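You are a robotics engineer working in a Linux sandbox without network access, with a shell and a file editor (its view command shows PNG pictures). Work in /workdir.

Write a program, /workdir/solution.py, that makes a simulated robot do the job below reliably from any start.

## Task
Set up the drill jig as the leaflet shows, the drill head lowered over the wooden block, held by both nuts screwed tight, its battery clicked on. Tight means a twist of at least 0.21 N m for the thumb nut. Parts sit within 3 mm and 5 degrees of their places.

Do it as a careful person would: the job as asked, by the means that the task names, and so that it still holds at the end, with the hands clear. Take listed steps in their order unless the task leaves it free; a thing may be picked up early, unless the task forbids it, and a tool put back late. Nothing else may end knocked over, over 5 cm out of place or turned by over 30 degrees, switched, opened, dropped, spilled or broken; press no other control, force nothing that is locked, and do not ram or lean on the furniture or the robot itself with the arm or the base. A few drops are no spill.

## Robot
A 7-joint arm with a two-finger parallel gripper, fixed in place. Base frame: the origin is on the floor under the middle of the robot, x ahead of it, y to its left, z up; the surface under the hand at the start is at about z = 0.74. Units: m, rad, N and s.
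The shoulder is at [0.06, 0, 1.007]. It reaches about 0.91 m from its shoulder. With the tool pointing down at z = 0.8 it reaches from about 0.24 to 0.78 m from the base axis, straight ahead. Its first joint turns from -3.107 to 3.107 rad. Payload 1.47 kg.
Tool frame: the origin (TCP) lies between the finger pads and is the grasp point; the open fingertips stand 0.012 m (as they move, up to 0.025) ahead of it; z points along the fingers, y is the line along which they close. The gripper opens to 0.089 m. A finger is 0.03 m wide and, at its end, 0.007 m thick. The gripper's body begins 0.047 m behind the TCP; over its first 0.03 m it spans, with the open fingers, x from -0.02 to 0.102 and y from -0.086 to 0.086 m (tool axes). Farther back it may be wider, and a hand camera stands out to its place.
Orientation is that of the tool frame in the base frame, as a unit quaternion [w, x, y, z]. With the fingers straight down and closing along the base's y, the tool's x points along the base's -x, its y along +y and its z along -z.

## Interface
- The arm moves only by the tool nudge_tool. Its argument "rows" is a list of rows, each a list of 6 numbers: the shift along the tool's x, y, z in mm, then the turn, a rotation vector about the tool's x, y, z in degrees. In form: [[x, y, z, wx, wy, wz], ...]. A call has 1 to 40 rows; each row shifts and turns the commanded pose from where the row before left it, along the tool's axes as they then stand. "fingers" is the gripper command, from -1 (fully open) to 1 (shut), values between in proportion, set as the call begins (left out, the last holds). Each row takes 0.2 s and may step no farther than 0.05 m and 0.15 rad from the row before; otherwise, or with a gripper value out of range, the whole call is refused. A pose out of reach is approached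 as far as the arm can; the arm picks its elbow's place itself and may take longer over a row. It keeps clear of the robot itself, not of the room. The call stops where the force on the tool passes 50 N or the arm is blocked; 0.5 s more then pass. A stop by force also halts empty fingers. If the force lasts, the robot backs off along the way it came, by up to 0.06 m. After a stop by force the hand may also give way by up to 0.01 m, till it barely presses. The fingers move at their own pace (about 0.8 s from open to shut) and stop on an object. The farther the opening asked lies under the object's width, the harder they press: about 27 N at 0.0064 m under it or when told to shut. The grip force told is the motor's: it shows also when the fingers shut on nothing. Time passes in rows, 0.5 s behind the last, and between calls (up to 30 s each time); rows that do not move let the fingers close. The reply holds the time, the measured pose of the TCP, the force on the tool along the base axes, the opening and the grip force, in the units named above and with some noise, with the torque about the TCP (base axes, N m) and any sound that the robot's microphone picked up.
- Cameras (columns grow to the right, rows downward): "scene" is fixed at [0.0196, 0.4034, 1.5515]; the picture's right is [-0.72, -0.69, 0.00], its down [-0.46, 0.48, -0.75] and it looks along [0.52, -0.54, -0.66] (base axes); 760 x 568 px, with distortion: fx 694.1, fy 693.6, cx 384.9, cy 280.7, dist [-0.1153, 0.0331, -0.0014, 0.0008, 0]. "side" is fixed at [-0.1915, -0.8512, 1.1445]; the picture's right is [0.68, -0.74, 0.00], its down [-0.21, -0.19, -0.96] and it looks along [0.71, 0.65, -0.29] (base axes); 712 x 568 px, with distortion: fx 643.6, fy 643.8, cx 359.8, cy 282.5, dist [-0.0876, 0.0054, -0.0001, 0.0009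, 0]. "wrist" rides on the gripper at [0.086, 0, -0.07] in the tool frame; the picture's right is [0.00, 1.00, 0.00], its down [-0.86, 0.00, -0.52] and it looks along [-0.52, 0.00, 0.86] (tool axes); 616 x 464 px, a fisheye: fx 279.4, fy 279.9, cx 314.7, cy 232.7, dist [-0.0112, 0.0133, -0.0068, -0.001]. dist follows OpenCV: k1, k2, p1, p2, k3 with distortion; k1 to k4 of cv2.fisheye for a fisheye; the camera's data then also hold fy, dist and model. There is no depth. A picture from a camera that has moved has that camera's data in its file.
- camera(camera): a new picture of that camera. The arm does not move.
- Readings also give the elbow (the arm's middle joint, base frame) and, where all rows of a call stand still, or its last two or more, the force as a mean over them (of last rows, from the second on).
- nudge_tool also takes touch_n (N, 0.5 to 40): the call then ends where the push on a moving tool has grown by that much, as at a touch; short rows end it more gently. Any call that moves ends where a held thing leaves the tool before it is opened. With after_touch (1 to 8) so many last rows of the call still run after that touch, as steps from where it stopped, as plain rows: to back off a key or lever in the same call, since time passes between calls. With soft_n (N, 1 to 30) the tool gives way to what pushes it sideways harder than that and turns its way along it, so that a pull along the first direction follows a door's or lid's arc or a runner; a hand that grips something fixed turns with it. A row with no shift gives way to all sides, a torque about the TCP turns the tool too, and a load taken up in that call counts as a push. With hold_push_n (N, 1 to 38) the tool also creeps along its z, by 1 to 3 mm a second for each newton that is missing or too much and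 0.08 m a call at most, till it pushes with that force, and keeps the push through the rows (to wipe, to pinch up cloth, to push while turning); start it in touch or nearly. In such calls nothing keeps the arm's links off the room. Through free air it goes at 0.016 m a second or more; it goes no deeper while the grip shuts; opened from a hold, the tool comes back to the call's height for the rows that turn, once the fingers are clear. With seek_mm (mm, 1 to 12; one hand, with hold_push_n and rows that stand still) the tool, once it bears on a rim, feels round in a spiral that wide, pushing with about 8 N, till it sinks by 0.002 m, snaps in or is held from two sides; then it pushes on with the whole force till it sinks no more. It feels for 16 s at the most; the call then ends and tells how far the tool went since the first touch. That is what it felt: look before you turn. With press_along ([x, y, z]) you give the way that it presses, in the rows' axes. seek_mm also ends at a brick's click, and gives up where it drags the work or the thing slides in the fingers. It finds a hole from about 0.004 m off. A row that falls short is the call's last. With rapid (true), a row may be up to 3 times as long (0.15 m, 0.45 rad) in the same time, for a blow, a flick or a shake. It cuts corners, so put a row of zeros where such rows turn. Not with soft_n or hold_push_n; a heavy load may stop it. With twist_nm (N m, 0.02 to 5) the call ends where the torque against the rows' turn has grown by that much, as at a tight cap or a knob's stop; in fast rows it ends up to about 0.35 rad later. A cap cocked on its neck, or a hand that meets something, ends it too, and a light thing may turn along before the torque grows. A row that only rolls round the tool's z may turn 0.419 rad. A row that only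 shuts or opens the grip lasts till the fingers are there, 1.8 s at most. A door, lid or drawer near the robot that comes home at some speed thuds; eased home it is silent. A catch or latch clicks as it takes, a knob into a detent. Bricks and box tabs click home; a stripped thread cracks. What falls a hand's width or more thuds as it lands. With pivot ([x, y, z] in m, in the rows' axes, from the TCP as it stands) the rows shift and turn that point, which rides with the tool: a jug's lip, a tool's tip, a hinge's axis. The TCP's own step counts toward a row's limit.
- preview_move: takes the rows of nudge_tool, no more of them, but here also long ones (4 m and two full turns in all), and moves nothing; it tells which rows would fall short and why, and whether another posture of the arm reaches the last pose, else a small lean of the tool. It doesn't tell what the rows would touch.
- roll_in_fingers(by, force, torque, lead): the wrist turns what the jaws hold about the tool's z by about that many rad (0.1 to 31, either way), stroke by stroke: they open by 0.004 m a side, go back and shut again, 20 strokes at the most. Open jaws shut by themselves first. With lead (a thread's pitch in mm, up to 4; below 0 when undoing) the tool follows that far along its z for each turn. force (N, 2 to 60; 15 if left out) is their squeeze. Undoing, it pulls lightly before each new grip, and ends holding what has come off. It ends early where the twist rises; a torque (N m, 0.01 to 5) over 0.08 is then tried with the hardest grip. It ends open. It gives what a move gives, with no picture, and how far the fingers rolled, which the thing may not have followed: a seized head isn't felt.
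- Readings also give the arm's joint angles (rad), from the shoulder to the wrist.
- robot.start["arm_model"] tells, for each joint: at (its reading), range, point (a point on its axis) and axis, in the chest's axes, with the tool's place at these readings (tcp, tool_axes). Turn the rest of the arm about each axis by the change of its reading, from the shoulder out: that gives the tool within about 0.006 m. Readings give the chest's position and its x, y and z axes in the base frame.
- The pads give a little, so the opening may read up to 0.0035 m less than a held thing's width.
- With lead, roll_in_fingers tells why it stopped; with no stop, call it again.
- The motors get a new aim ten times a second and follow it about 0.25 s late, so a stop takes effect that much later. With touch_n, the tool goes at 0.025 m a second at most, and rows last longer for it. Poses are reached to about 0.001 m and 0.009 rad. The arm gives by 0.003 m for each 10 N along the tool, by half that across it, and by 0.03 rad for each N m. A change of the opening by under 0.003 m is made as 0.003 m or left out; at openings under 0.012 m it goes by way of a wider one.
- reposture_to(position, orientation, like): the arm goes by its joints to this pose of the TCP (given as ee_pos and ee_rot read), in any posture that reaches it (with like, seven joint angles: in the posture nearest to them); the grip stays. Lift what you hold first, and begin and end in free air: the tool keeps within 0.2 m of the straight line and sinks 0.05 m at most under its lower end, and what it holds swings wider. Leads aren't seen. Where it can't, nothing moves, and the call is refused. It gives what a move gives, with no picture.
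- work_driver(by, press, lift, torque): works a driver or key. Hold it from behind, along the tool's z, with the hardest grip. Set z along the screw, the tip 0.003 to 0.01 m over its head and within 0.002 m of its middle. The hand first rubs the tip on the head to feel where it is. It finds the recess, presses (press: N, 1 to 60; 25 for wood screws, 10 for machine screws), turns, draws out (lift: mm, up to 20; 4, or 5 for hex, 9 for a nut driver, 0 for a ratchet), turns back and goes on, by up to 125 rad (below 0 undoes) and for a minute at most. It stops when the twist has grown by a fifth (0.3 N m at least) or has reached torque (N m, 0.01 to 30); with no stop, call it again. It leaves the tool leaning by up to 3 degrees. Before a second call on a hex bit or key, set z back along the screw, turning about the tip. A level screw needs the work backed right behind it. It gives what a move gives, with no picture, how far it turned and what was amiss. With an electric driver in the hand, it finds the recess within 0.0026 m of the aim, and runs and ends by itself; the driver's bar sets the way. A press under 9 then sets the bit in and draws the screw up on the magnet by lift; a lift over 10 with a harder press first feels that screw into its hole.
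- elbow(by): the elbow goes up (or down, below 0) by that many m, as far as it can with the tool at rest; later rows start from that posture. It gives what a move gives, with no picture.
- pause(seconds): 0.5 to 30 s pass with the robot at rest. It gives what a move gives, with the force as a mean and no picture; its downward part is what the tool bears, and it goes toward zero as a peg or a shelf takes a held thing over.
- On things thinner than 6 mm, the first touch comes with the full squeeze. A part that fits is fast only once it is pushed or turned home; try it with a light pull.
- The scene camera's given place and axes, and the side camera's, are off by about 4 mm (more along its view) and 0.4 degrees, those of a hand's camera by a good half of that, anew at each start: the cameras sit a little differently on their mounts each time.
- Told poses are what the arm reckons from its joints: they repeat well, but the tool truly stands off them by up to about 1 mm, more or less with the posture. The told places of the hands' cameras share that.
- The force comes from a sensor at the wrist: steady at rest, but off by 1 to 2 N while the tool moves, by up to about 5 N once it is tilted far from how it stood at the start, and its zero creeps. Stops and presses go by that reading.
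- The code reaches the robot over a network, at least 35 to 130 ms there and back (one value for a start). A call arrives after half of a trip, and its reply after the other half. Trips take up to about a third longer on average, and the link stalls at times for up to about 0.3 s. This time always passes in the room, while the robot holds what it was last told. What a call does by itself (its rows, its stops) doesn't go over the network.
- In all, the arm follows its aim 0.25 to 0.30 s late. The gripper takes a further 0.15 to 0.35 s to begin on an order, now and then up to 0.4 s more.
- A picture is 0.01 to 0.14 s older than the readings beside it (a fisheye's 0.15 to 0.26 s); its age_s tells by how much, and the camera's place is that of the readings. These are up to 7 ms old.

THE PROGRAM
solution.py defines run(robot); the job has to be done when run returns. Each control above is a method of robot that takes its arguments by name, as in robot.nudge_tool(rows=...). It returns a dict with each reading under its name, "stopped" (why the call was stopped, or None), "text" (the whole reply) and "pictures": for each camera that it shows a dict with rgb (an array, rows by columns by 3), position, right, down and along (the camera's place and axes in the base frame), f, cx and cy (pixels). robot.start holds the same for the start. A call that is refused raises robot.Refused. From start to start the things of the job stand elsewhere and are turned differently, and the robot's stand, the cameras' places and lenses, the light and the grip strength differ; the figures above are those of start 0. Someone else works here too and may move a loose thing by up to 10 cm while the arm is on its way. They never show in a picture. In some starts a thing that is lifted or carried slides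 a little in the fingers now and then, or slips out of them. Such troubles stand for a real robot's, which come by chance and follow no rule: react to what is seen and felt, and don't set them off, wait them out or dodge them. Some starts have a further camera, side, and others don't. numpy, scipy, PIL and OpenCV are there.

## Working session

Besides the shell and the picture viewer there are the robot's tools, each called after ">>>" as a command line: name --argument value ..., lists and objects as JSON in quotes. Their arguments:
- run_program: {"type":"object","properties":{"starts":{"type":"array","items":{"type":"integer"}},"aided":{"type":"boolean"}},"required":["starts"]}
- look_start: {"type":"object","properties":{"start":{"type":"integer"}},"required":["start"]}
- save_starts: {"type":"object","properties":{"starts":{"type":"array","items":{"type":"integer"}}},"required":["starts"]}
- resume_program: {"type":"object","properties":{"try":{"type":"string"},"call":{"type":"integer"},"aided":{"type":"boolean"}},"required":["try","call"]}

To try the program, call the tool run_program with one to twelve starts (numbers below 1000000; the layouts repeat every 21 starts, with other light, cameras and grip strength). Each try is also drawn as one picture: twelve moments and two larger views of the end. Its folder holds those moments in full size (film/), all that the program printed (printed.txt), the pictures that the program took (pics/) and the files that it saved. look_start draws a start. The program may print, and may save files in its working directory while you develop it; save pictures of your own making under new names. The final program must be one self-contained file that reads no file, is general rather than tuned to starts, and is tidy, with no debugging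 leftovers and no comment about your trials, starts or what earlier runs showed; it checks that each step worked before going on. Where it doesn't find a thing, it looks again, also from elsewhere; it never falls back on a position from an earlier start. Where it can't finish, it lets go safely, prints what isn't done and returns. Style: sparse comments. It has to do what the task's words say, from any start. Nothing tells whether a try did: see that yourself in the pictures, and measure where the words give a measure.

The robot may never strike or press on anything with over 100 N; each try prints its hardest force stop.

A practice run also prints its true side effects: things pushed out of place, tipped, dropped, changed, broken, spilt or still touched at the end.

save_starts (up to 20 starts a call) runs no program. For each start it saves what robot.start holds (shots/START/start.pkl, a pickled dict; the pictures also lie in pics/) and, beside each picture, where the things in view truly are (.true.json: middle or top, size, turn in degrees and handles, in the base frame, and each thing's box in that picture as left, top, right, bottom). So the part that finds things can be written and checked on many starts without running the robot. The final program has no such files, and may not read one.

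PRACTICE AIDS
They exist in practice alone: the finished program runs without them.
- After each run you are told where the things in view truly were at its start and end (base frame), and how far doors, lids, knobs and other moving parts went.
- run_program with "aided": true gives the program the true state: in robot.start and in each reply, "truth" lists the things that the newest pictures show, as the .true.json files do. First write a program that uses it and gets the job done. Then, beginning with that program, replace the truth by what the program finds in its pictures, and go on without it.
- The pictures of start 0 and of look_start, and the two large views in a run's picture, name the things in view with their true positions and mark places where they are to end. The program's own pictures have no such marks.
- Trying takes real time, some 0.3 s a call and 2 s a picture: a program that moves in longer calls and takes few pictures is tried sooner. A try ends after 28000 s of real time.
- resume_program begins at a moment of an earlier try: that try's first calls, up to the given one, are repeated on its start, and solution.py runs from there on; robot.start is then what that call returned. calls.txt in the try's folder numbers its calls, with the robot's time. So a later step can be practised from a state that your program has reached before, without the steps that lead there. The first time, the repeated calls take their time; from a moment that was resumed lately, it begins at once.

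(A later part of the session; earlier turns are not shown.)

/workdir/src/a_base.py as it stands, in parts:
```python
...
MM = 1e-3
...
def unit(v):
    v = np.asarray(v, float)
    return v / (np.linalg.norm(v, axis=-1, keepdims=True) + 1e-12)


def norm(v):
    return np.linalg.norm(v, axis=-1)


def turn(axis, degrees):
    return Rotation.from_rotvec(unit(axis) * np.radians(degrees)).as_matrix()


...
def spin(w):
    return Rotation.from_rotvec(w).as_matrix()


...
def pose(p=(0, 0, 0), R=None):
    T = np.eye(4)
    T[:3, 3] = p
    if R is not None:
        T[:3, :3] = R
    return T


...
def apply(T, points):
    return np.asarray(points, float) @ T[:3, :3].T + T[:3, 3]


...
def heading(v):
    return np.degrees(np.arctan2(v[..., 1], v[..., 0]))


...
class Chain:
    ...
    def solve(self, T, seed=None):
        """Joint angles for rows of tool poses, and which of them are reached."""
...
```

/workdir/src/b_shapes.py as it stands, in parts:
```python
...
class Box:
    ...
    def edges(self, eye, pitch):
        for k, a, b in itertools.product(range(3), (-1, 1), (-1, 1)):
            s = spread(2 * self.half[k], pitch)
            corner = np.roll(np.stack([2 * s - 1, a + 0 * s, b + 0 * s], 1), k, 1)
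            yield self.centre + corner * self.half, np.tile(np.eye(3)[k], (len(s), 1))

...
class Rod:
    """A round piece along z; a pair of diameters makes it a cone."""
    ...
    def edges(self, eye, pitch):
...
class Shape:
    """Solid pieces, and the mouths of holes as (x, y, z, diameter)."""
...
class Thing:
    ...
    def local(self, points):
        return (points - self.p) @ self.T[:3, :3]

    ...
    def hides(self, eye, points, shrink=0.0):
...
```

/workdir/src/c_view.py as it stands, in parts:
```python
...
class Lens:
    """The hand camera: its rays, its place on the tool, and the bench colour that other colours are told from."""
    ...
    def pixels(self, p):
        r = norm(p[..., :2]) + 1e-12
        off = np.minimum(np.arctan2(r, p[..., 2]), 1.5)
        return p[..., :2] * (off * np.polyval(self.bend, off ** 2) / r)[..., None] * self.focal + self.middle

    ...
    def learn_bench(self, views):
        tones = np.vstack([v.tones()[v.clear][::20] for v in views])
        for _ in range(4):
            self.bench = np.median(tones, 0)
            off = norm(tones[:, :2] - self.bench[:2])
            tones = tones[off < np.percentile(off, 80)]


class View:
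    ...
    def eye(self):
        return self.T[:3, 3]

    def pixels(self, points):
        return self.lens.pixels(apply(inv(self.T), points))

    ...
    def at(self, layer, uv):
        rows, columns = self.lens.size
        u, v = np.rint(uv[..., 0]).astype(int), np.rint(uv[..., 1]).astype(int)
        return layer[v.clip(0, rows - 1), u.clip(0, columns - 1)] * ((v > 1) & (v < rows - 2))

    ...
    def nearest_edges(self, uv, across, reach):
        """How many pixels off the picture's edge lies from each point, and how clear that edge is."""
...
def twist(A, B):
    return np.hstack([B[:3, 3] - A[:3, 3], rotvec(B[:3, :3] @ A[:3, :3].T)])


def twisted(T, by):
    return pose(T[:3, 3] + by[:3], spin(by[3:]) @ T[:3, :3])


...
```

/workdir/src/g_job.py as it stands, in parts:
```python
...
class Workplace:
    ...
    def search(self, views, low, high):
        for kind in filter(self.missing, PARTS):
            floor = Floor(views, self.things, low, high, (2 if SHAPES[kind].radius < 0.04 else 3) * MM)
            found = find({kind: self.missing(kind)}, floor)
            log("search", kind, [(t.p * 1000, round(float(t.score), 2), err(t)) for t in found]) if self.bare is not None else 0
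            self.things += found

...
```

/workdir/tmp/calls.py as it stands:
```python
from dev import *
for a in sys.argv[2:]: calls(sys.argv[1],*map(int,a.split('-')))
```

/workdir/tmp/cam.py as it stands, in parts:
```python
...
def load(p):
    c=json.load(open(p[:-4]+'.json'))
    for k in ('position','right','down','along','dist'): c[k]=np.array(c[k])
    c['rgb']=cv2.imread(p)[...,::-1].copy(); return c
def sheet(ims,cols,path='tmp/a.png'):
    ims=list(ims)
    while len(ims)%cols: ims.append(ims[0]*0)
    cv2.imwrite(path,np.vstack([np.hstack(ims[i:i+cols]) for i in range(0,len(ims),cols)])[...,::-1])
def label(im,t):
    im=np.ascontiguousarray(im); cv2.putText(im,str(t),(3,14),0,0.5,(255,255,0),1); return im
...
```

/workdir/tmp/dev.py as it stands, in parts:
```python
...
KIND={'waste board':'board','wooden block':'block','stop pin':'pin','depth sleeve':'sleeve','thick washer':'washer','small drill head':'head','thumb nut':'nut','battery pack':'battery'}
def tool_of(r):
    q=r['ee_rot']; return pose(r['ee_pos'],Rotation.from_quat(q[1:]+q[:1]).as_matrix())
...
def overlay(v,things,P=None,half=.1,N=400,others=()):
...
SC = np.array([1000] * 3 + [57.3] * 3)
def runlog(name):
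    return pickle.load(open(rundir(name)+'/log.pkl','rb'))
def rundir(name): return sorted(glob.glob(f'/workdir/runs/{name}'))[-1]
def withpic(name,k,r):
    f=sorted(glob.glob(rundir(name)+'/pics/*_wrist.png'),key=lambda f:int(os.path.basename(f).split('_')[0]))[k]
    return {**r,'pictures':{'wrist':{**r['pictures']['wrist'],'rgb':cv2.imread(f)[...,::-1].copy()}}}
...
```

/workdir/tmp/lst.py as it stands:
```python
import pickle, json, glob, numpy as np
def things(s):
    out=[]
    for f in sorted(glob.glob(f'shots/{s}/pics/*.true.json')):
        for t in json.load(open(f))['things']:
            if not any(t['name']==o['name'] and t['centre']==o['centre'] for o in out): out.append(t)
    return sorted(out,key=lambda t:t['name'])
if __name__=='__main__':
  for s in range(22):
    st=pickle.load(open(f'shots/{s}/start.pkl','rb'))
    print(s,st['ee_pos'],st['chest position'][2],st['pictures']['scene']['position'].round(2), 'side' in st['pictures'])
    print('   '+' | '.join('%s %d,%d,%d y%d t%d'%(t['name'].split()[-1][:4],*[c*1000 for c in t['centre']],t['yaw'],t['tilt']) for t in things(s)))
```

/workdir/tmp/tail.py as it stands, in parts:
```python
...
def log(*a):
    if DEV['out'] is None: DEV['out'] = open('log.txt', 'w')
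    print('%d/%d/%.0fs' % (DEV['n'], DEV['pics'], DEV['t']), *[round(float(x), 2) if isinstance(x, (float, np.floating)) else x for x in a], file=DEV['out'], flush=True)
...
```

```bash
cd /workdir; for s in 2 16 11; do echo == $s; grep -E 'TROUBLE|REFUSED|STOP|GONE|search|PLAN|SEEK' runs/012_start$s/log.txt | cut -d' ' -f2- | uniq -c| cut -c1-250 | head -4; done; grep -A7 'pick head' runs/012_start11/log.txt | cut -c1-200; echo; grep -v -E 'inspect|width' runs/012_start19/log.txt | sed -n '3,100p' | cut -c1-260
```

```text
== 2
      6 TROUBLE there is no way to take hold of the board
== 16
      1 REFUSED reposture_to it found no way there; nothing moved
      1 TROUBLE the robot refused a move: it found no way there; nothing moved
      1 REFUSED reposture_to it found no way there; nothing moved
      1 TROUBLE the robot refused a move: it found no way there; nothing moved
== 11
      6 TROUBLE there is no free way for the arm
220/49/327s pick head lean 30 pitch 60 0.51 [-0.22  0.34 -0.15 -0.06  0.02  0.04] err [-0.   0.6 -0.1]
224/49/336s   width 49.9 [-0.4   0.08  0.36] [ 0.2  -0.42 -0.19 -0.22 -0.14 -0.  ]
226/50/337s   held 0.38 [-0.6   0.27  0.13 -0.   -1.96 -0.  ] prior err [0.1 0.6 0.1] err [-0.2  1.  -0.3]
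232/51/348s   held 0.4 [-0.37  0.26  0.4  -0.13 -1.79 -0.01] prior err [ 0.2  0.2 -0.2] err [ 0.8  0.5 -0.1]
234/51/352s   down stopped in row 17: the force on the tool [ 0.55 -0.43 15.54 -0.18  0.12 -0.05] [-1.1  0.6 -6. ]
235/51/355s   down stopped in row 10: the force on the tool [-0.15  0.37  0.24  0.07 -0.23 -0.04] [-0.7 -0.1 -4.5]
239/52/359s   seated 0.47 0.56 [ 0.28  0.47 -0.1   0.04 -0.79  0.1 ] true [-0.1 -0.2  0.1]
240/52/361s TROUBLE there is no free way for the arm

40/13/90s pick pin lean 0 pitch 0 0.74 [-0.2  -0.08 -0.01  0.06  0.03 -0.07] err [-0.6 -0.6  0.1]
46/14/98s   held 0.59 [ 0.43  0.25 -0.18  0.03 -0.17  0.  ] prior err [-0.7  0.4  0.1] err [-0.2  0.1  0.3]
52/15/105s   held 0.58 [ 0.83  0.19 -0.84  0.08 -0.83  0.  ] prior err [-0.3  0.   0.6] err [0.5 0.3 1.4]
54/15/109s   down  [ 0.31  0.03  0.53 -0.    0.23  0.25] [-0.5  0.3  1.4]
58/16/113s   seated 0.73 0.8 [ 0.17 -0.46 -0.5   0.18  0.24 -0.06] true [ 1.1 -0.1  0.3]
69/19/126s pick pin lean 0 pitch 0 0.6 [-0.04 -0.08  0.01  0.02  0.06  0.27] err [-0.2 -0.5  0. ]
75/20/133s   held 0.6 [ 0.05  0.22 -0.67  0.21 -0.8   0.01] prior err [-0.2  0.6  0. ] err [-0.2  0.4  0.7]
81/21/141s   held 0.53 [ 0.12  0.17 -0.55  0.28 -0.46  0.  ] prior err [ 0.4 -0.2  0.2] err [ 0.4 -0.4  0.8]
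83/21/145s   down  [-0.13 -0.18  0.16  0.47 -0.16  0.44] [-0.3  0.5  1.4]
87/22/149s   seated 0.77 0.8 [-0.13  0.05 -0.32  0.27 -0.02 -0.09] true [ 0.  -0.1  0.1]
98/25/166s pick board lean 10 pitch 10 0.62 [ 0.8  -0.08 -0.37  0.01  0.05  0.14] err [ 0.   0.1 -0. ]
104/26/174s   held 0.69 [-0.35  0.25  0.57 -0.14 -0.35 -0.08] prior err [ 0.1  0.2 -0. ] err [ 0.6  0.2 -0.5]
111/27/187s   held 0.67 [-0.1   0.27  0.47 -0.26 -0.25  0.07] prior err [ 0.2  0.3 -0.1] err [-0.1  0.5 -0.5]
113/27/191s   down stopped in row 9: the force on the tool  [ 0.05 -0.77 26.24  0.   -0.05  0.03] [-0.1  0.9  0.6]
114/27/192s   down stopped in row 4: the force on the tool  [ 0.25 -0.37 25.74 -0.25  0.06 -0.19] [ 0.4  0.3 -0.8]
115/27/196s STOP nudge_tool stopped in row 12: it sank and bears again, or is held from two sides; the commanded pose is now the measured one
115/27/196s   SEEK ['chest axes: [[1.0, 0.0, 0.0], [0.0, 1.0, 0.0], [0.0, 0.0, 1.0]]', 'stopped in row 12: it sank and bears again, or is held from two sides; the commanded pose is now the measured one'] [ 0.05  0.43 13.04 -5.35 -1.51  0.39]
116/27/197s   down stopped in row 2: the force on the tool  [ 0.1   0.1  12.94 -4.39 -1.34  0.18] [ 0.  -0.6 -0.6]
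117/27/198s   down stopped in row 4: the force on the tool  [-0.3  -0.1   7.04 -0.3  -0.23  0.27] [-0.3  0.4  0.2]
118/27/199s   down stopped in row 3: the force on the tool  [-0.2  -0.2   6.74  0.01  0.11  0.12] [-0.6  0.2  0.5]
119/27/208s STOP nudge_tool stopped in row 12: it sank and bears again, or is held from two sides; the commanded pose is now the measured one
119/27/208s   SEEK ['chest axes: [[1.0, 0.0, 0.0], [0.0, 1.0, 0.0], [0.0, 0.0, 1.0]]', 'stopped in row 12: it sank and bears again, or is held from two sides; the commanded pose is now the measured one'] [-1.6   0.5  -0.76  0.07 -0.76 -0.2 ]
119/27/208s   down stopped in row 12: it sank and bears aga [ 0.    0.   -0.76  0.07 -0.76 -0.2 ] [-1.2   1.3   6.65]
123/28/212s   seated 0.56 0.94 [-0.97  0.11 -0.81  0.6  -1.17 -0.11] true [-0.9 -1.1  0.2]
134/31/225s pick block lean 10 pitch 10 0.78 [ 0.55  0.36 -0.25 -0.03 -0.02 -0.13] err [-0.  -0.1  0.6]
140/32/234s   held 0.67 [-0.25  0.21  0.17  0.15  0.01  0.28] prior err [ 0.4 -0.1  0.6] err [ 0.5 -0.4  0.4]
146/33/242s   held 0.72 [-0.28  0.37 -0.    0.28 -0.44  0.29] prior err [-0.3 -0.   0.3] err [-0.7  0.2  0.4]
148/33/247s   down  [ 0.46  0.4   0.48  0.01 -0.06  0.19] [0.1 0.8 2.2]
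152/34/251s   seated 0.82 0.96 [-0.22 -0.    0.77  0.31 -0.37 -0.04] true [ 0.1 -0.1  0.2]
163/37/265s pick sleeve lean 0 pitch 0 0.79 [ 0.07  0.05 -0.01  0.08  0.12  0.02] err [0.  0.1 0.4]
169/38/273s   held 0.72 [-0.06  0.09 -0.45  0.24 -0.23  0.  ] prior err [ 0.1 -0.1  0.4] err [ 0.1 -0.1  0.9]
175/39/281s   held 0.67 [-0.76  0.11  0.39  0.23  0.13 -0.  ] prior err [-0.1  0.4  0.1] err [-0.9  0.5 -0.3]
178/39/293s   down  [ 0.17 -0.24  0.16 -0.1  -0.15 -0.19] [-0.5  0.2  2.2]
182/40/297s   seated 0.67 0.92 [-0.46 -0.21 -1.1   0.17  0.1  -0.  ] true [ 0.1 -0.2 -0.1]
193/43/310s pick sleeve lean 0 pitch 0 0.76 [-0.03  0.22 -0.01  0.04  0.16  0.03] err [-0.3 -0.   0.6]
199/44/318s   held 0.71 [ 0.76  0.05 -0.55  0.17  0.23 -0.  ] prior err [-0.6 -0.4  0.6] err [ 0.2 -0.2  1.1]
202/44/322s STOP reposture_to the held thing left the tool; the commanded pose is now the measured one
202/44/322s TROUBLE the held thing left the tool; the commanded pose is now the measured one
213/47/335s search sleeve [(array([614.73, 179.21, 797.37]), 1.65, array([-0.3,  0.2,  0.4]))]
224/50/348s pick sleeve lean 0 pitch 0 0.74 [ 0.19 -0.09 -0.05  0.01  0.18  0.01] err [-0.1  0.2  0.9]
230/51/356s   held 0.68 [ 0.33 -0.01 -0.23  0.31  0.11 -0.  ] prior err [-0.2 -0.3  0.9] err [ 0.1 -0.2  1.1]
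235/52/361s   held 0.71 [ 0.05  0.03  0.1   0.33  0.27 -0.  ] prior err [-0.3  0.3  0.4] err [-0.2  0.3  0.3]
238/52/372s   down  [-0.13  0.34  0.38 -0.08 -0.03  0.02] [-0.2  0.1 -0.1]
242/53/376s   seated 0.72 0.88 [ 0.36 -0.04 -0.72  0.53 -0.01  0.  ] true [ 0.1 -0.2 -0.5]
253/56/390s pick head lean 7 pitch 8 0.6 [ 0.09 -0.04 -0.08  0.02 -0.17 -0.02] err [-0.1 -0.  -0.4]
259/57/400s   held 0.67 [-0.31  0.32 -0.1  -0.09  0.33 -0.19] prior err [-0.2  0.2 -0.3] err [-0.6 -0.1 -0.3]
265/58/408s   held 0.66 [-0.38  0.26 -0.1  -0.1  -0.12 -0.11] prior err [ 0.5  0.5 -0.4] err [ 0.1  0.2 -0.4]
267/58/415s   down  [-0.14  0.29 -0.1   0.29 -0.14 -0.12] [ 0.2 -0.8 -6.5]
271/59/419s   seated 0.65 0.9 [ 0.3   0.18 -0.64  0.15 -0.71  0.01] true [1.1 0.7 0.2]
283/62/434s pick washer lean 0 pitch 0 0.62 [ 0.64 -0.16  0.02  0.01  0.02  0.  ] err [ 0.4 -0.1  1.2]
289/63/442s   held 0.78 [-0.09  0.19 -0.47  0.02 -0.45  0.  ] prior err [ 0.2 -0.4  0.2] err [ 0.  -0.5  0.7]
296/64/450s   held 0.58 [-1.02  0.23  0.47  0.07 -0.4   0.  ] prior err [ 0.8 -0.1  0.2] err [ 0.1  0.6 -0.2]
298/64/455s   down  [ 0.25 -0.71 -0.14  0.17  0.29 -0.04] [ 0.3  0.2 -0.2]
302/65/458s   seated 0.44 0.97 [-0.04 -0.12  1.28  2.62 -0.51 -0.  ] true [ 0.1 -0.4 -0.1]
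315/68/474s pick washer lean 0 pitch 0 0.58 [ 0.13  0.47  0.05  0.04 -0.02  0.  ] err [-0.3  0.5  0.8]
321/69/482s   held 0.5 [ 1.02  0.11 -0.88  0.08 -0.75  0.  ] prior err [-0.1  0.5 -0.2] err [-0.5 -0.4  0.7]
327/70/488s   held 0.51 [ 0.02  0.23  0.3   0.07 -0.9   0.  ] prior err [-0.1  0.3 -0.4] err [-0.2  0.1 -0.7]
329/70/493s   down  [-0.6   0.42 -0.49 -0.19 -0.18 -0.07] [ 0.2 -0.1 -0.3]
333/71/496s   seated 0.42 0.99 [-0.12 -0.03  0.13  0.04  0.13 -0.  ] true [ 0.1 -0.4 -0.5]
344/74/510s pick nut lean 1 pitch 20 0.11 [ 0.09 -0.55 -0.01 -0.   -0.    0.2 ] err [-0.2 -2.   4.5]
350/75/518s   held 0.22 [-3.86  0.29  2.75 -0.04  0.62  0.02] prior err [-0.6 -1.9  4.4] err [0.6 1.8 1.7]
356/76/526s   held 0.21 [-4.87  0.15  3.91 -0.04  0.63  0.01] prior err [3.  0.3 3.2] err [-2.8 -0.9  1.2]
358/76/528s   down stopped in row 4: the force on the tool  [ 0.54  0.03 15.36  0.04  0.14 -0.1 ] [0.7 0.2 0.1]
359/76/529s   down stopped in row 4: the force on the tool  [ 0.34  0.13 15.36 -0.15  0.01  0.06] [0.4 0.2 0.6]
360/76/535s STOP nudge_tool stopped in row 12: it sank and bears again, or is held from two sides; the commanded pose is now the measured one
360/76/535s   SEEK ['chest axes: [[1.0, 0.0, 0.0], [0.0, 1.0, 0.0], [0.0, 0.0, 1.0]]', 'stopped in row 12: it sank and bears again, or is held from two sides; the commanded pose is now the measured one'] [ 2.34  0.03  3.46  0.17 -0.19  0.47]
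361/76/536s   down stopped in row 3: the force on the tool  [0.1  0.   3.36 0.2  0.16 0.11] [0.8 0.3 0.2]
362/76/537s   down stopped in row 3: the force on the tool  [ 0.    0.    3.36  0.01 -0.31  0.16] [0.7 0.2 0.1]
363/76/544s STOP nudge_tool stopped in row 12: it sank and bears again, or is held from two sides; the commanded pose is now the measured one
363/76/544s   SEEK ['chest axes: [[1.0, 0.0, 0.0], [0.0, 1.0, 0.0], [0.0, 0.0, 1.0]]', 'stopped in row 12: it sank and bears again, or is held from two sides; the commanded pose is now the measured one'] [-0.5  -0.1   3.06 -0.34 -1.43 -1.05]
369/76/618s   roll 17.1 [  0.26  -0.42  -5.24   0.69   0.62 -80.04]
370/76/681s   roll 15.71 [ -0.24  -0.52  -8.84   0.78   0.   -80.96]
371/76/726s STOP roll_in_fingers the twist at the wrist rose to the torque asked for
371/76/726s   roll 5.08 [  0.66  -0.52 -10.44   0.47  -0.38  68.54]
374/77/728s   seated 0.41 0.8 [-0.3  -0.23 -1.19 -0.28 -3.11  0.02] true [ 0.2 -0.4  0.4]
385/80/744s pick nut lean 0 pitch 0 0.23 [-0.14  0.27 -0.06 -0.02 -0.06 -0.  ] err [ 0.   0.  -0.1]
391/81/752s   held 0.49 [-8.72  0.14  7.77 -0.11 -3.61 -0.01] prior err [ 0.  -0.2 -0.1] err [-8.2  2.7 -7.9]
396/82/758s   held 0.32 [-3.06  0.28  3.02 -0.01 -1.84 -0.  ] prior err [-0.6  0.5  0.1] err [-3.2  2.  -2.9]
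398/82/763s   down  [ 0.39 -0.26  0.02 -0.16  0.14 -0.04] [ 0.2  0.4 -0.9]
404/82/836s   roll 17.45 [   0.11   -0.52   -4.1     0.43    0.71 -100.69]
405/82/900s   roll 16.23 [   0.71   -1.12   -6.4     0.94    0.24 -130.88]
406/82/945s STOP roll_in_fingers the twist at the wrist rose to the torque asked for
406/82/945s   roll 4.99 [ -0.29   0.88  -8.1    0.33  -0.14 -10.16]
409/83/947s   seated 0.47 0.8 [ 0.1  -0.09 -1.16  0.45 -0.17  0.  ] true [ 0.1 -0.4 -0. ]
420/86/962s pick battery lean 0 pitch 0 0.43 [-0.17  0.15 -0.01 -0.02 -0.07  0.5 ] err [-0.2  0.1  0.4]
426/87/973s   held 0.7 [-1.75 -0.01  2.43 -0.11  0.47  0.1 ] prior err [-0.3  1.   0.4] err [-1.1  2.6 -2.1]
433/88/980s   held 0.56 [-0.97  0.37  1.69 -0.13  1.24  0.19] prior err [-1.1  0.2  0.4] err [-2.1 -0.2 -1.3]
435/88/984s   down stopped in row 10: the force on the tool [ 0.24 -0.04  2.18  0.05  0.04 -0.02] [0.1 0.4 0.1]
436/88/985s   down  [ 0.24 -0.04  2.08  0.05 -0.08 -0.02] [-0.9  0.7  3.1]
437/88/992s STOP nudge_tool stopped in row 12: it sank and bears again, or is held from two sides; the commanded pose is now the measured one
437/88/992s   SEEK ['chest axes: [[1.0, 0.0, 0.0], [0.0, 1.0, 0.0], [0.0, 0.0, 1.0]]', 'stopped in row 12: it sank and bears again, or is held from two sides; the commanded pose is now the measured one'] [-1.36  0.16  2.38 -0.06 -1.22  0.33]
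438/88/995s SOUND heard snap
438/88/995s   press ['chest axes: [[1.0, 0.0, 0.0007], [0.0, 1.0, -0.0003], [-0.0007, 0.0003, 1.0]]', 'heard: snap'] [-0.36  0.26  0.48 -0.06 -1.91  0.33] [-6.38  4.4  22.95]
439/88/996s   pull [-0.36  0.26  0.38 -0.06 -1.91  0.33] [-6.2   4.17 23.16]
440/88/998s   pull [-0.36  0.26  0.38 -0.06 -1.91  0.33] [-5.65  3.93 22.01]
441/88/999s   pull [-0.36  0.26  0.38 -0.06 -1.91  0.21] [-4.31  3.37 18.96]
442/88/1001s   pull [-0.36  0.26  0.38 -0.06 -1.91  0.21] [-3.03  2.86 15.94]
443/88/1002s   pull [-0.36  0.26  0.38 -0.06 -1.91  0.21] [-1.68  2.3  12.85]
```

```bash
cd /workdir && cat > tmp/t.py <<'E'
from dev import *
res={}
for name in ('012_start19','012_start11','012_start2'):
    st,L=runlog(name); M=tool_of(st); A=B=M; prev='start'
    for n,k,r in L:
        if n=='camera' or isinstance(r,str): continue
        N=tool_of(r)
        if n=='reposture_to':
            A=tool_of(dict(ee_pos=k['position'],ee_rot=k['orientation'])); B=N; res.setdefault('repost',[]).append(twist(A,N)*SC); prev='rep'
        elif n=='nudge_tool':
            D=np.eye(4)
            for row in k['rows']: D=D@pose(np.array(row[:3])*MM,spin(np.radians(row[3:])))
            A=A@D;B=B@D
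            if r['stopped'] or 'hold_push_n' in k: A=B=N; prev='stop'
            elif norm(D[:3,3])>.004 and prev!='stop':
                for h,P in (('target',A),('measrep',B),('meas',M@D)): res.setdefault(prev+' '+h,[]).append(twist(P,N)*SC)
                prev='nudge'
        elif n!='pause': A=B=N; prev='stop'
        M=N
for k,v in res.items(): v=np.array(v); print(k,len(v),np.median(v,0),np.sqrt(np.mean(np.clip(v,-2,2)**2,0)))
st,L=runlog('012_start16')
for i,(n,k,r) in enumerate(L):
    if isinstance(r,str): print(k, [x[2]['joint angles'] for x in L[:i] if 'joint angles' in x[2]][-1],[x[2]['ee_pos'] for x in L[:i] if 'joint angles' in x[2]][-1]); break
E
python3 tmp/t.py; python3 tmp/calls.py 012_start19 435-450; grep -v -E 'inspect|width' runs/012_start19/log.txt | sed -n '101,112p' | cut -c1-200
```

```text
repost 203 [ 0.04  0.03 -0.05 -0.01 -0.02 -0.01] [0.46 0.65 0.5  0.15 0.15 0.19]
rep target 55 [ 0.05 -0.06  0.12 -0.02 -0.02 -0.04] [0.3  0.37 0.46 0.15 0.14 0.16]
rep measrep 55 [-0.02 -0.02  0.2   0.01 -0.03 -0.02] [0.48 0.56 0.57 0.19 0.2  0.19]
rep meas 55 [-0.02  0.05  0.2  -0.02  0.   -0.02] [0.43 0.49 0.5  0.16 0.18 0.17]
nudge target 116 [-0.03 -0.18 -0.06 -0.01  0.   -0.06] [0.38 0.41 0.55 0.13 0.16 0.16]
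nudge measrep 116 [-0.2  -0.22 -0.07  0.04  0.02  0.  ] [0.63 0.57 0.71 0.2  0.22 0.21]
nudge meas 116 [-0.1  0.  -0.1  0.   0.   0. ] [0.43 0.39 0.58 0.16 0.17 0.16]
{'position': [0.3646850034624344, -0.00763680191448403, 0.848842107706056], 'orientation': [0.0028784195098117155, 0.9702270435823497, -0.01154471008868244, 0.24190477108057903], 'like': [-0.6907965750741024, -0.9470417390733986, 1.063026478871971, 3.05905, 1.4725795826151162, 0.6213038009431799, -0.9070574902135475]} [-0.429, 0.225, 0.005, 1.82, 0.0, 1.1, -2.382] [0.5445, -0.2191, 0.9459]
435 nudge 10 2.7s {'touch_n': 4} ask [  0.1  -0.6 -21.4] err [ 0.2 -0.   2.2  0.1  0.  -0. ] F [0.1 0.4 0.1] w39.9 Mz -0.04 {'stopped': 'stopped in row 10: the force on the tool changed by as much as was asked; the commanded pose now lies on the r'}
436 nudge 2 1.1s {'touch_n': 4} ask [-0.2  0.  -2.2] err [ 0.2 -0.   2.1  0.1 -0.1 -0. ] F [-0.9  0.7  3.1] w39.9 Mz -0.04 
437 nudge 12 6.8s {'hold_push_n': 8, 'press_along': [-0.0, -0.0, 1.0], 'seek_mm': 3} ask [0. 0. 0.] err [-1.6  0.2  0.3 -0.1 -1.1  0.3] F [-1.2  0.9  6.4] w39.9 Mz -0.03 {'stopped': 'stopped in row 12: it sank and bears again, or is held from two sides; the commanded pose is now the measured ', 'the tool went since the first touch': '[-0.0016, 0.0003, 0.0003]'}
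438 nudge 12 3.0s {'hold_push_n': 28, 'press_along': [-0.02, -0.0, 1.0]} ask [0. 0. 0.] err [ 1.   0.1 -1.9  0.  -0.7  0. ] F [-6.4  4.4 23. ] w39.9 Mz -0.08 {'heard': 'snap'}
439 nudge 4 1.5s {} ask [0. 0. 2.] err [ 0.   0.  -2.1  0.   0.   0. ] F [-6.2  4.2 23.2] w39.9 Mz -0.07 
440 nudge 4 1.4s {} ask [0. 0. 2.] err [ 0.  0. -2.  0.  0.  0.] F [-5.6  3.9 22. ] w39.9 Mz -0.06 
441 nudge 4 1.4s {} ask [0. 0. 2.] err [ 0.   0.  -2.   0.  -0.  -0.1] F [-4.3  3.4 19. ] w39.9 Mz -0.08 
442 nudge 4 1.5s {} ask [0. 0. 2.] err [ 0.  0. -2.  0.  0.  0.] F [-3.   2.9 15.9] w39.9 Mz -0.08 
443 nudge 4 1.4s {} ask [0. 0. 2.] err [ 0.  0. -2.  0.  0.  0.] F [-1.7  2.3 12.8] w39.9 Mz -0.07 
444 nudge 4 1.4s {} ask [0. 0. 2.] err [ 0.   0.  -2.  -0.1 -0.  -0. ] F [-0.3  1.8  9.8] w39.9 Mz -0.08 
445 nudge 2 1.9s {'fingers': -0.24} ask [0. 0. 0.] err [-0.1  0.   0.   0.1  0.   0. ] F [ 0.6  0.3 -0.2] w55.3 Mz -0.04 
446 nudge 2 1.1s {} ask [-0.  -0.  47.1] err [-0.5  0.2 -7.4 -0.1  0.8 -0. ] F [ 0.4 -0.1 -0.7] w55.3 Mz -0.04 
447 pause 0 1.1s {} ask [0. 0. 0.] err [ 0.1 -0.3  0.3  0.  -0.1  0. ] F [ 0.2  0.  -0.4] w55.3 Mz -0.04 
448 nudge 1 0.9s {} ask [-0.   0.  11.8] err [-0.1  0.1  0.6  0.   0.   0. ] F [ 0.   0.1 -0.5] w55.3 Mz -0.04 
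449 nudge 2 1.7s {'fingers': -1.0} ask [0. 0. 0.] err [0.  0.  0.2 0.  0.  0. ] F [ 0.2  0.1 -0.4] w88.7 Mz -0.04 
450 repos 0 1.6s {} ask [-25.6  79.8   8.4] err [ 0.2 -0.4  0.8  0.  -0.   0.1] F [ 0.3 -0.2 -0.9] w88.7 Mz -0.03 
444/88/1004s   pull [-0.36  0.26  0.38 -0.18 -1.91  0.21] [-0.3   1.75  9.8 ]
446/88/1007s TROUBLE the arm fell short of its aim
458/91/1019s pick battery lean 0 pitch 0 0.4 [-0.65  0.5  -0.08  0.01 -0.18  0.78] err [-1.2  0.   0.3]
464/92/1027s   held 0.56 [-0.85 -0.06  1.46  0.08  1.77 -0.32] prior err [-1.3 -0.3  0.3] err [-2.1 -0.2 -1.1]
465/92/1028s SOUND heard pop
469/93/1031s   held 0.5 [-1.12  0.    1.71  0.1   1.59 -0.22] prior err [-1.2 -0.1  0.3] err [-2.3 -0.1 -1.4]
471/93/1035s   down stopped in row 9: the force on the tool  [ 0.08 -0.95  5.54  0.05  0.15  0.21] [0.2 0.8 0.3]
472/93/1036s   down stopped in row 3: the force on the tool  [ 0.08 -0.55  5.24 -0.18  0.04  0.1 ] [0.2 0.7 0.2]
473/93/1047s STOP nudge_tool stopped in row 12: it sank and bears again, or is held from two sides; the commanded pose is now the measured one
473/93/1047s   SEEK ['chest axes: [[1.0, 0.0, 0.0001], [0.0, 1.0, 0.0], [-0.0001, 0.0, 1.0]]', 'stopped in row 12: it sank and bears again, or is held from two sides; the commanded pose is now the mea
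474/93/1048s   down stopped in row 2: the force on the tool  [ 0.   -0.1   2.04  0.05  0.38  0.21] [-1.   0.2  0.2]
475/93/1049s   down stopped in row 2: the force on the tool  [-0.2  -0.1   2.04 -0.06  0.15 -0.25] [-1.   0.2 -0.2]
```

```bash
cd /workdir && cat >> tmp/dev.py <<'E'
def runviews(name,mount=None):
    """lens, {picture number: view} with .truth"""
    st,L=runlog(name); st=withpic(name,0,st); lens=Lens(st['pictures']['wrist'],tool_of(st)); V={}; last=st
    for i,(n,k,r) in enumerate(L,1):
        if isinstance(r,str): continue
        if n!='camera': last=r; continue
        j=len(V)+1; V[j]=View(lens,withpic(name,j,r)['pictures']['wrist'],np.array(last['ee_pos']),last['width']); V[j].truth=r.get('truth',[]); V[j].width=last['width']; V[j].call=i
    lens.learn_bench([V[j] for j in range(1,7)])
    l=open(rundir(name)+'/log.txt').read(); m=np.array(re.search(r'mount \[(.*?)\]',l).group(1).split(),float)/SC
    lens.mount=twisted(lens.told,m); return lens,V
def truth_thing(v,kind,near=None):
    t=min((t for t in v.truth if KIND.get(t['name'])==kind),key=lambda t:norm(t['centre']-(v.tool[:3,3] if near is None else near)))
    return Thing(kind,pose(t['centre'],turn(Z,t['yaw'])@turn(X,t['tilt'])))
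import re
E
cat > tmp/t.py <<'E'
from dev import *
lens,V=runviews('012_start19')
ims=[]
for j,k in ((72,'nut'),(80,'nut'),(81,'nut'),(82,'nut'),(84,'battery'),(86,'battery'),(87,'battery'),(88,'battery')):
    t=truth_thing(V[j],k); ims.append(overlay(V[j],[t],t.p,t.shape.radius*1.1,N=360))
cam.sheet(ims,4)
E
python3 tmp/t.py && cat tmp/dims.py | head -70
```

```text
import sys,pickle; sys.path.insert(0,'src')
exec(open('src/a_base.py').read()); exec(open('src/b_shapes.py').read())
import cam
np.set_printoptions(precision=2,suppress=True,linewidth=200)
def moved(c,m):
    R=np.stack([c['right'],c['down'],c['along']],1); R=Rotation.from_matrix(R).as_matrix()
    c=dict(c); c['position']=c['position']+R@m[:3]*MM; R=R@spin(np.radians(m[3:6]))
    c['right'],c['down'],c['along']=R.T
    if len(m)>6: c['f']=c['f']*(1+m[6]/100); c['fy']=c['fy']*(1+m[6]/100)
    return c
def peaks(img,uv,n,k):
    t=np.arange(-k-1.5,k+1.6,0.5)
    P=(uv[:,None]+t[None,:,None]*n[:,None]).astype(np.float32)
    s=cv2.remap(img,P[...,0],P[...,1],cv2.INTER_CUBIC)
    g=norm(s[:,2:]-s[:,:-2]); t=t[1:-1]
    a,b,c=g[:,:-2],g[:,1:-1],g[:,2:]
    pk=(b>=a)&(b>c); off=t[1:-1]+0.25*(a-c)/np.minimum(a-2*b+c,-1e-6)
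    return off,np.where(pk&(b>2.5),np.minimum(b/12,1),0)
def fit(model,P,free,views,sig=(4,3,2,1.5,1,1,.7,.7,.5,.5),pitch=.002,show=None):
    """model(P,i)-> list of (shape,T); P['m*'] mount"""
    P=dict(P); P0=dict(P)
    def ev(P,i):
        c=moved(views[i],np.array([P.get(views[i].get('tag','m')+str(k),0) for k in range(7)])); o=[];tt=[]; M=model(P,i)
        for sh,T in M:
            p,t=sh.edges(apply(inv(T),c['position']),pitch); o.append(apply(T,p)); tt.append(t@T[:3,:3].T)
        return c,np.vstack(o),np.vstack(tt),M
    for s in sig:
        A=[];b=[];W=[];dr=[]
        for i,v in enumerate(views):
            c,p,t,M=ev(P,i); uv=cam.project(c,p); d=unit(cam.project(c,p+1e-4*t)-uv); n=d[:,::-1]*[1,-1]
            ok=(uv>8).all(1)&(uv[:,0]<608)&(uv[:,1]<400)&(norm(uv-[314.7,232.7])<295)
            for sh,T in M: ok&=sh.hit(apply(inv(T),c['position']),(p-c['position'])@T[:3,:3],1e-4)>1
            fx=np.abs(uv[:,0]-312)
            ok&=~((uv[:,1]>250)&(fx<60+(uv[:,1]-250)*.5)) if v.get('shut') else ~((uv[:,1]>268)&(fx>85)&(fx<140+(uv[:,1]-268)*.8))
            img=cv2.GaussianBlur(v['rgb'].astype(np.float32),(0,0),0.6)
            off,st=peaks(img,uv[ok],n[ok],3*s)
            j=np.argmax(st*np.exp(-off**2/(4*s*s)),1); r=off[np.arange(len(j)),j]; w=st[np.arange(len(j)),j]/(1+(r/s)**2)**2
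            r=np.where(w>0,r,0)
            J=[]
            for k in free:
                Q=dict(P);Q[k]=Q.get(k,0)+1e-3; c2,p2,_,_=ev(Q,i)
                J.append(np.sum((cam.project(c2,p2[ok])-uv[ok])*n[ok],1)/1e-3 if len(p2)==len(p) else 0*r)
            A.append(np.array(J).T);b.append(r);W.append(w);dr.append((v,uv[ok],w))
        A,b,W=np.vstack(A),np.hstack(b),np.hstack(W)
        lam=np.array([0.3/free[k]**2 for k in free]); H=A.T@(A*W[:,None])+np.diag(lam)
        dx=np.linalg.solve(H,A.T@(W*b)+lam*np.array([P0.get(k,0)-P.get(k,0) for k in free]))
        for k,d in zip(free,dx): P[k]=P.get(k,0)+d
    print('rms %.2f'%np.sqrt(np.sum(W*b*b)/W.sum()),' '.join('%s=%.2f'%(k,P[k]) for k in free))
    if show is not None:
        for v,uv,w in dr:
            c=(uv.min(0)+uv.max(0))/2; h=np.ptp(uv,axis=0).max()/2+6; N=400; k=N/2/h
            im=cv2.warpAffine(v['rgb'],np.array([[k,0,N/2-k*c[0]],[0,k,N/2-k*c[1]]]),(N,N),flags=cv2.INTER_CUBIC)
            im=(255*(im/255.)**0.7).astype('uint8')
            for a,ww in zip((uv-c)*k+N/2,w): cv2.circle(im,(int(round(a[0])),int(round(a[1]))),1 if k>3 else 0,(0,255,255) if ww>.2 else (255,0,0),-1)
            show.append(im)
    return P
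def at(P,n,tilt=0): return pose(np.array([P[n+'x'],P[n+'y'],P[n+'z']])*MM,turn(Z,P.get(n+'a',0))@turn(X,tilt))
def jig(P):
    g=P
    return Shape([Box(g['L'],g['W'],(-g['T'],0))]+[p for s in(-1,1) for p in(
      Rod(g['pd'],(0,g['ph']),x=s*g['px']),Rod(g['td'],(g['ph']+2,g['th']),x=s*g['px']),
      Box((s*g['f0'],s*g['f2']),(g['g1'],g['g2']),(0,g['fh'])),Box((s*g['f1'],s*g['f2']),(g['g0'],g['g1']),(0,g['fh'])))],
      [(s*g['hx'],g['hy'],0,g['hd']) for s in(-1,1)])
L=lambda n: cam.load(f'runs/005_start18/pics/{n:03d}_wrist.png')
if __name__=='__main__':
    P=dict(jx=584,jy=-251,jz=752,ja=-90,L=232,W=130,T=12,pd=12,ph=120,td=8,th=141,px=79,f0=26,f1=56,f2=64,g0=-20,g1=26,g2=38,fh=25,hx=35,hy=-34,hd=8)
    V=[L(n) for n in (3,7,10,14,17)]
    fr={k:10 for k in P}; fr.update({'m%d'%k:3 if k<3 else .3 for k in range(6)})
    ims=[]; M=lambda P,i:[(jig(P),at(P,'j'))]
    P=fit(M,P,fr,V,sig=(6,5,4,3,2),pitch=.003)
```

View /workdir/tmp/a.png

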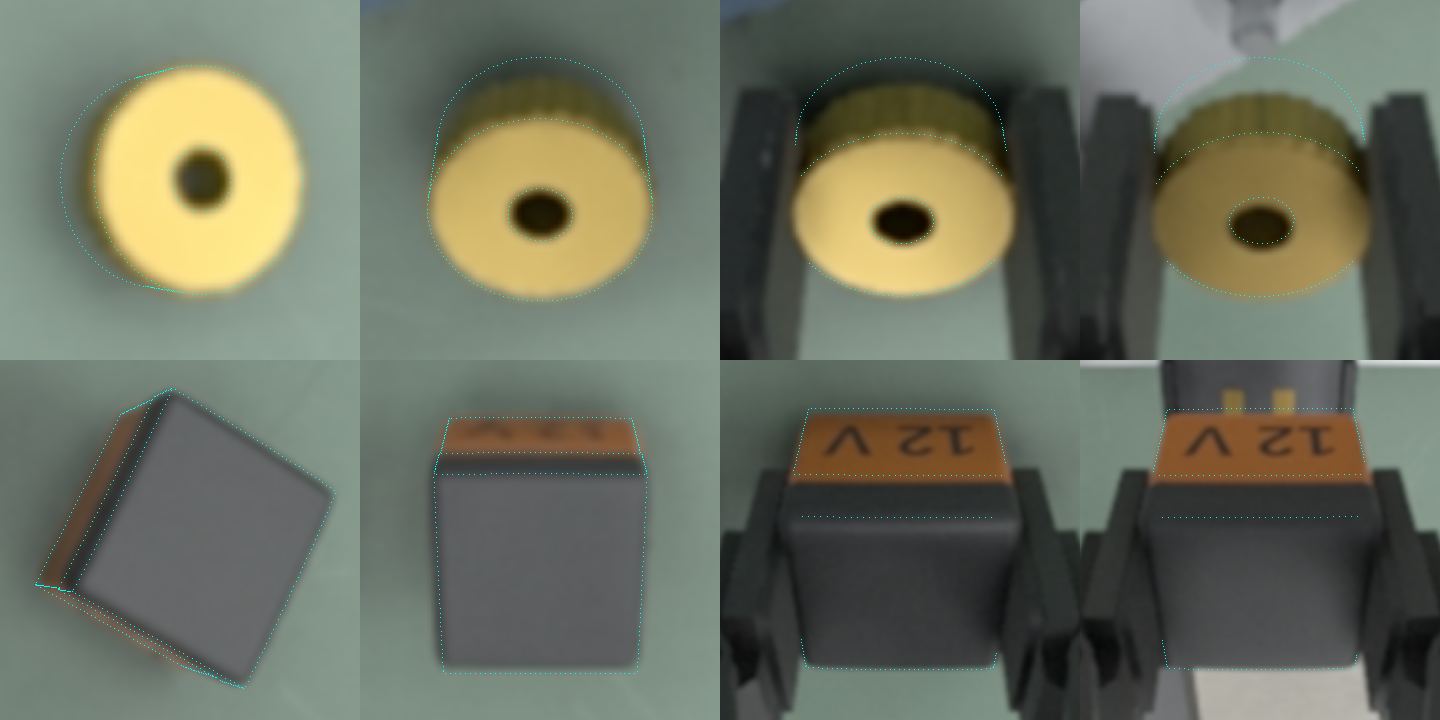

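```bash
cd /workdir && cat > tmp/t.py <<'E'
from dev import *
ims=[]
# leaflet from the nearest wrist view, nut from low side views
best=[]
for name in ('012_start19','012_start11','012_start2'):
    lens,V=runviews(name)
    for j,v in V.items():
        for t in v.truth:
            c=np.array(t['centre']); d=v.eye-c
            if v.at(v.clear,v.pixels(c)) and 'nut' in t['name'] and norm(d)<.35: best.append((d[2]/norm(d),name,j,overlay(v,[],c,.025,300)))
best.sort(key=lambda b:b[0]); print([b[:3] for b in best[:4]])
ims=[b[3] for b in best[:4]]
cam.sheet(ims,4,'tmp/b.png')
c=cam.load('start0/pics/000_scene.png')
fs=glob.glob('runs/00[345]*/pics/*wrist.png')
P=None
for t in json.load(open('shots/18/pics/000_scene.true.json'))['things']: 
    pass
sc=[]
for f in fs:
    c=cam.load(f); sc.append((c['along'][0]+c['position'][0],f))
sc.sort(); print(sc[-3:])
im=cv2.imread(sc[-1][1]); im=cv2.resize(im,(1200,904),interpolation=cv2.INTER_CUBIC)[:720]
cv2.imwrite('tmp/a.png',np.vstack([cv2.imread('tmp/b.png'),im]))
E
python3 tmp/t.py
```

```text
[(np.float64(0.4179852017300358), '012_start19', 86), (np.float64(0.4538300948448194), '012_start2', 14), (np.float64(0.4753624824438197), '012_start19', 76), (np.float64(0.5138644323944528), '012_start19', 63)]
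[(np.float64(1.3677), 'runs/005_start18/pics/029_wrist.png'), (np.float64(1.3734), 'runs/005_start18/pics/026_wrist.png'), (np.float64(1.4270999999999998), 'runs/005_start18/pics/056_wrist.png')]
```

View /workdir/tmp/a.png

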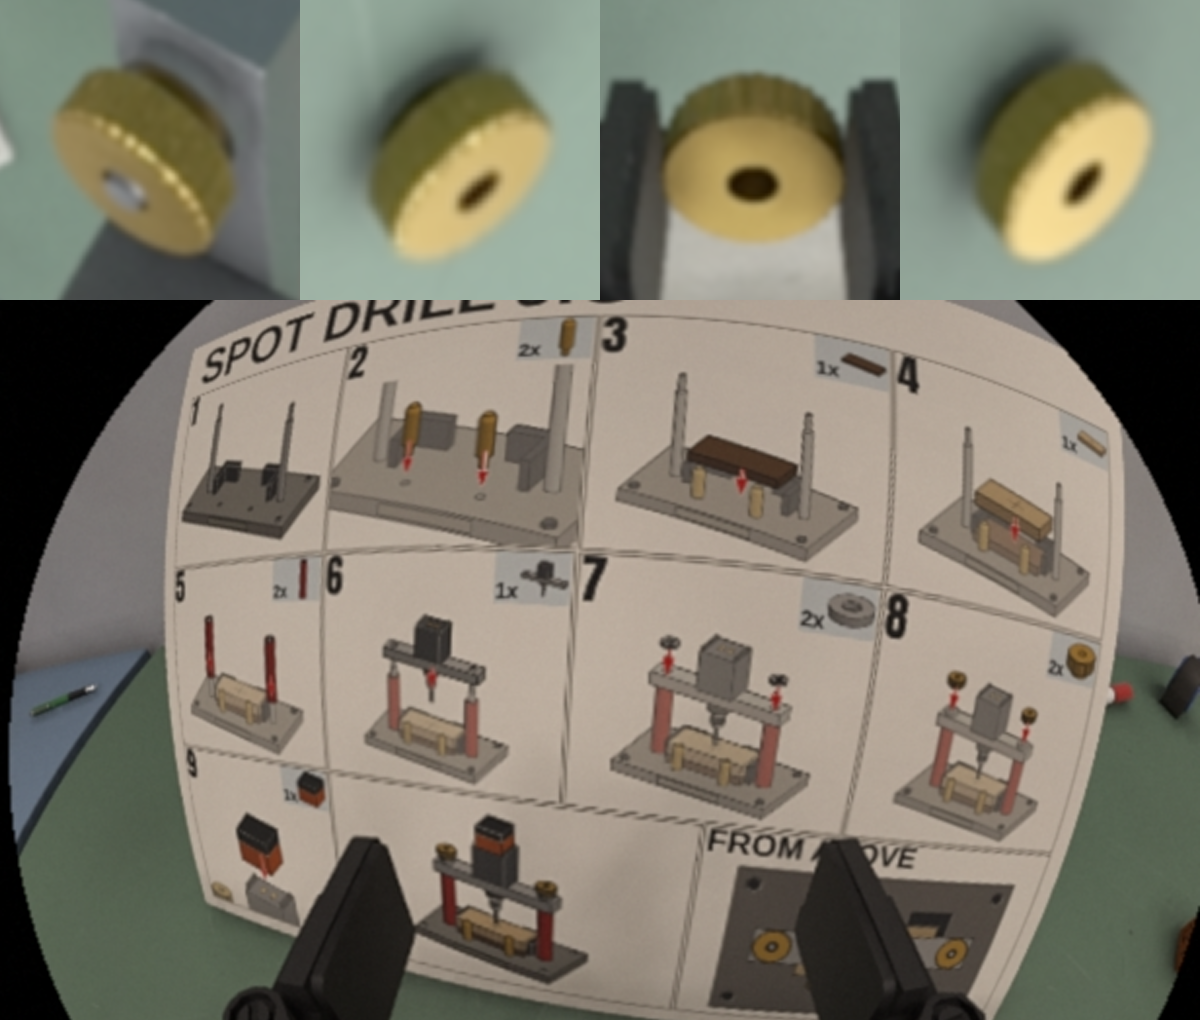

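```bash
cd /workdir && export OMP_NUM_THREADS=1 OPENBLAS_NUM_THREADS=1 && cat > tmp/dim2.py <<'E'
from dev import *
def dims(kind,make,P,V,far=.26):
    obs=[]
    for v in V:
        for t in v.truth:
            if KIND.get(t['name'])==kind and t['tilt']<2 and norm(v.eye-t['centre'])<far and t['centre'][2]<.8+(kind=='head')*.04: obs.append((v,pose(t['centre'],turn(Z,t['yaw']))))
    P=dict(P); K=list(P)
    for reach in (3,2,1.5,1,1,.7):
        H=np.eye(len(K))*.5; b=np.zeros(len(K)); ws=[]
        S=[make(**P)]+[make(**{**P,k:P[k]+1e-3}) for k in K]
        for v,T in obs:
            th=Thing(kind,T); th.shape=S[0]; eye=th.local(v.eye); E=[s.edges(eye,.0015) for s in S]
            if len({len(e[0]) for e in E})>1: continue
            p=apply(T,E[0][0]); uv=v.pixels(p); ac=unit(v.pixels(p+1e-4*E[0][1]@T[:3,:3].T)-uv)[:,::-1]*[1,-1]
            ok=v.at(v.clear,uv)&~th.hides(v.eye,p,1e-4)
            if ok.sum()<20: continue
            off,cl=v.nearest_edges(uv[ok],ac[ok],reach); w=cl/(1+(off/reach)**2)**2
            J=np.array([np.sum((v.pixels(apply(T,e[0]))-uv)*ac,1)[ok]/1e-3 for e in E[1:]]).T
            H+=J.T@(J*w[:,None]); b+=J.T@(w*off); ws.append(w.mean())
        for k,d in zip(K,np.linalg.solve(H,b)): P[k]+=d
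    print(kind,len(obs),np.mean(ws).round(2),{k:round(float(x),2) for k,x in P.items()})
V=[v for n in ('012_start19','012_start11','012_start2') for v in runviews(n)[1].values()]
dims('nut',lambda d,a,b,m:Shape([Rod(d,(a,b))],[(0,0,b,m)]),dict(d=29.6,a=-2,b=8,m=8.4),V)
dims('battery',lambda x,y,X,Y,a,b,c:Shape([Box(x,y,(a,b)),Box(X,Y,(b,c))]),dict(x=38,y=41,X=38.3,Y=41.7,a=-16.5,b=6.8,c=17),V)
dims('washer',lambda d,a,b,m:Shape([Rod(d,(a,b))],[(0,0,b,m)]),dict(d=23,a=-2.5,b=2.5,m=9),V)
dims('board',lambda x,y,a,b:Shape([Box(x,y,(a,b))]),dict(x=110,y=50,a=-6,b=6),V)
dims('block',lambda x,y,a,b:Shape([Box(x,y,(a,b))]),dict(x=110,y=50,a=-9,b=9),V)
dims('pin',lambda d,D,e,a,b,c,f:Shape([Rod(d, (a,b)), Rod(D, (b, c)), Rod((D, e), (c, f))]),dict(d=7,D=13.8,e=9,a=-24,b=-12,c=20,f=24),V)
ims=[]
for v in V:
    for t in v.truth:
        if 'battery' in t['name'] and t['centre'][2]<.8:
            th=Thing('battery',pose(t['centre'],turn(Z,t['yaw']))); e=th.local(v.eye)
            if norm(e)<.3 and unit(e)[2]<.85 and v.at(v.clear,v.pixels(th.p)): ims.append(cam.label(overlay(v,[],th.p,.035,200),'%d'%heading(e)))
cam.sheet(ims[::max(1,len(ims)//12)][:12],6)
E
python3 tmp/dim2.py
```

```text
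nut 30 0.53 {'d': 28.59, 'a': -2.36, 'b': 8.09, 'm': 7.92}
battery 21 nan {'x': 38.63, 'y': 40.2, 'X': 38.62, 'Y': 40.72, 'a': -15.99, 'b': 5.96, 'c': 17.02}
washer 39 0.49 {'d': 23.09, 'a': -0.92, 'b': 3.41, 'm': 9.16}
board 41 0.37 {'x': 110.03, 'y': 49.7, 'a': -5.28, 'b': 6.34}
block 21 0.42 {'x': 109.88, 'y': 49.95, 'a': -8.42, 'b': 9.61}
pin 74 0.46 {'d': 7.33, 'D': 13.69, 'e': 8.98, 'a': -21.96, 'b': -11.55, 'c': 20.45, 'f': 24.56}
numpy/_core/fromnumeric.py:3860: RuntimeWarning: Mean of empty slice.
  return _methods._mean(a, axis=axis, dtype=dtype,
numpy/_core/_methods.py:144: RuntimeWarning: invalid value encountered in scalar divide
  ret = ret.dtype.type(ret / rcount)
```

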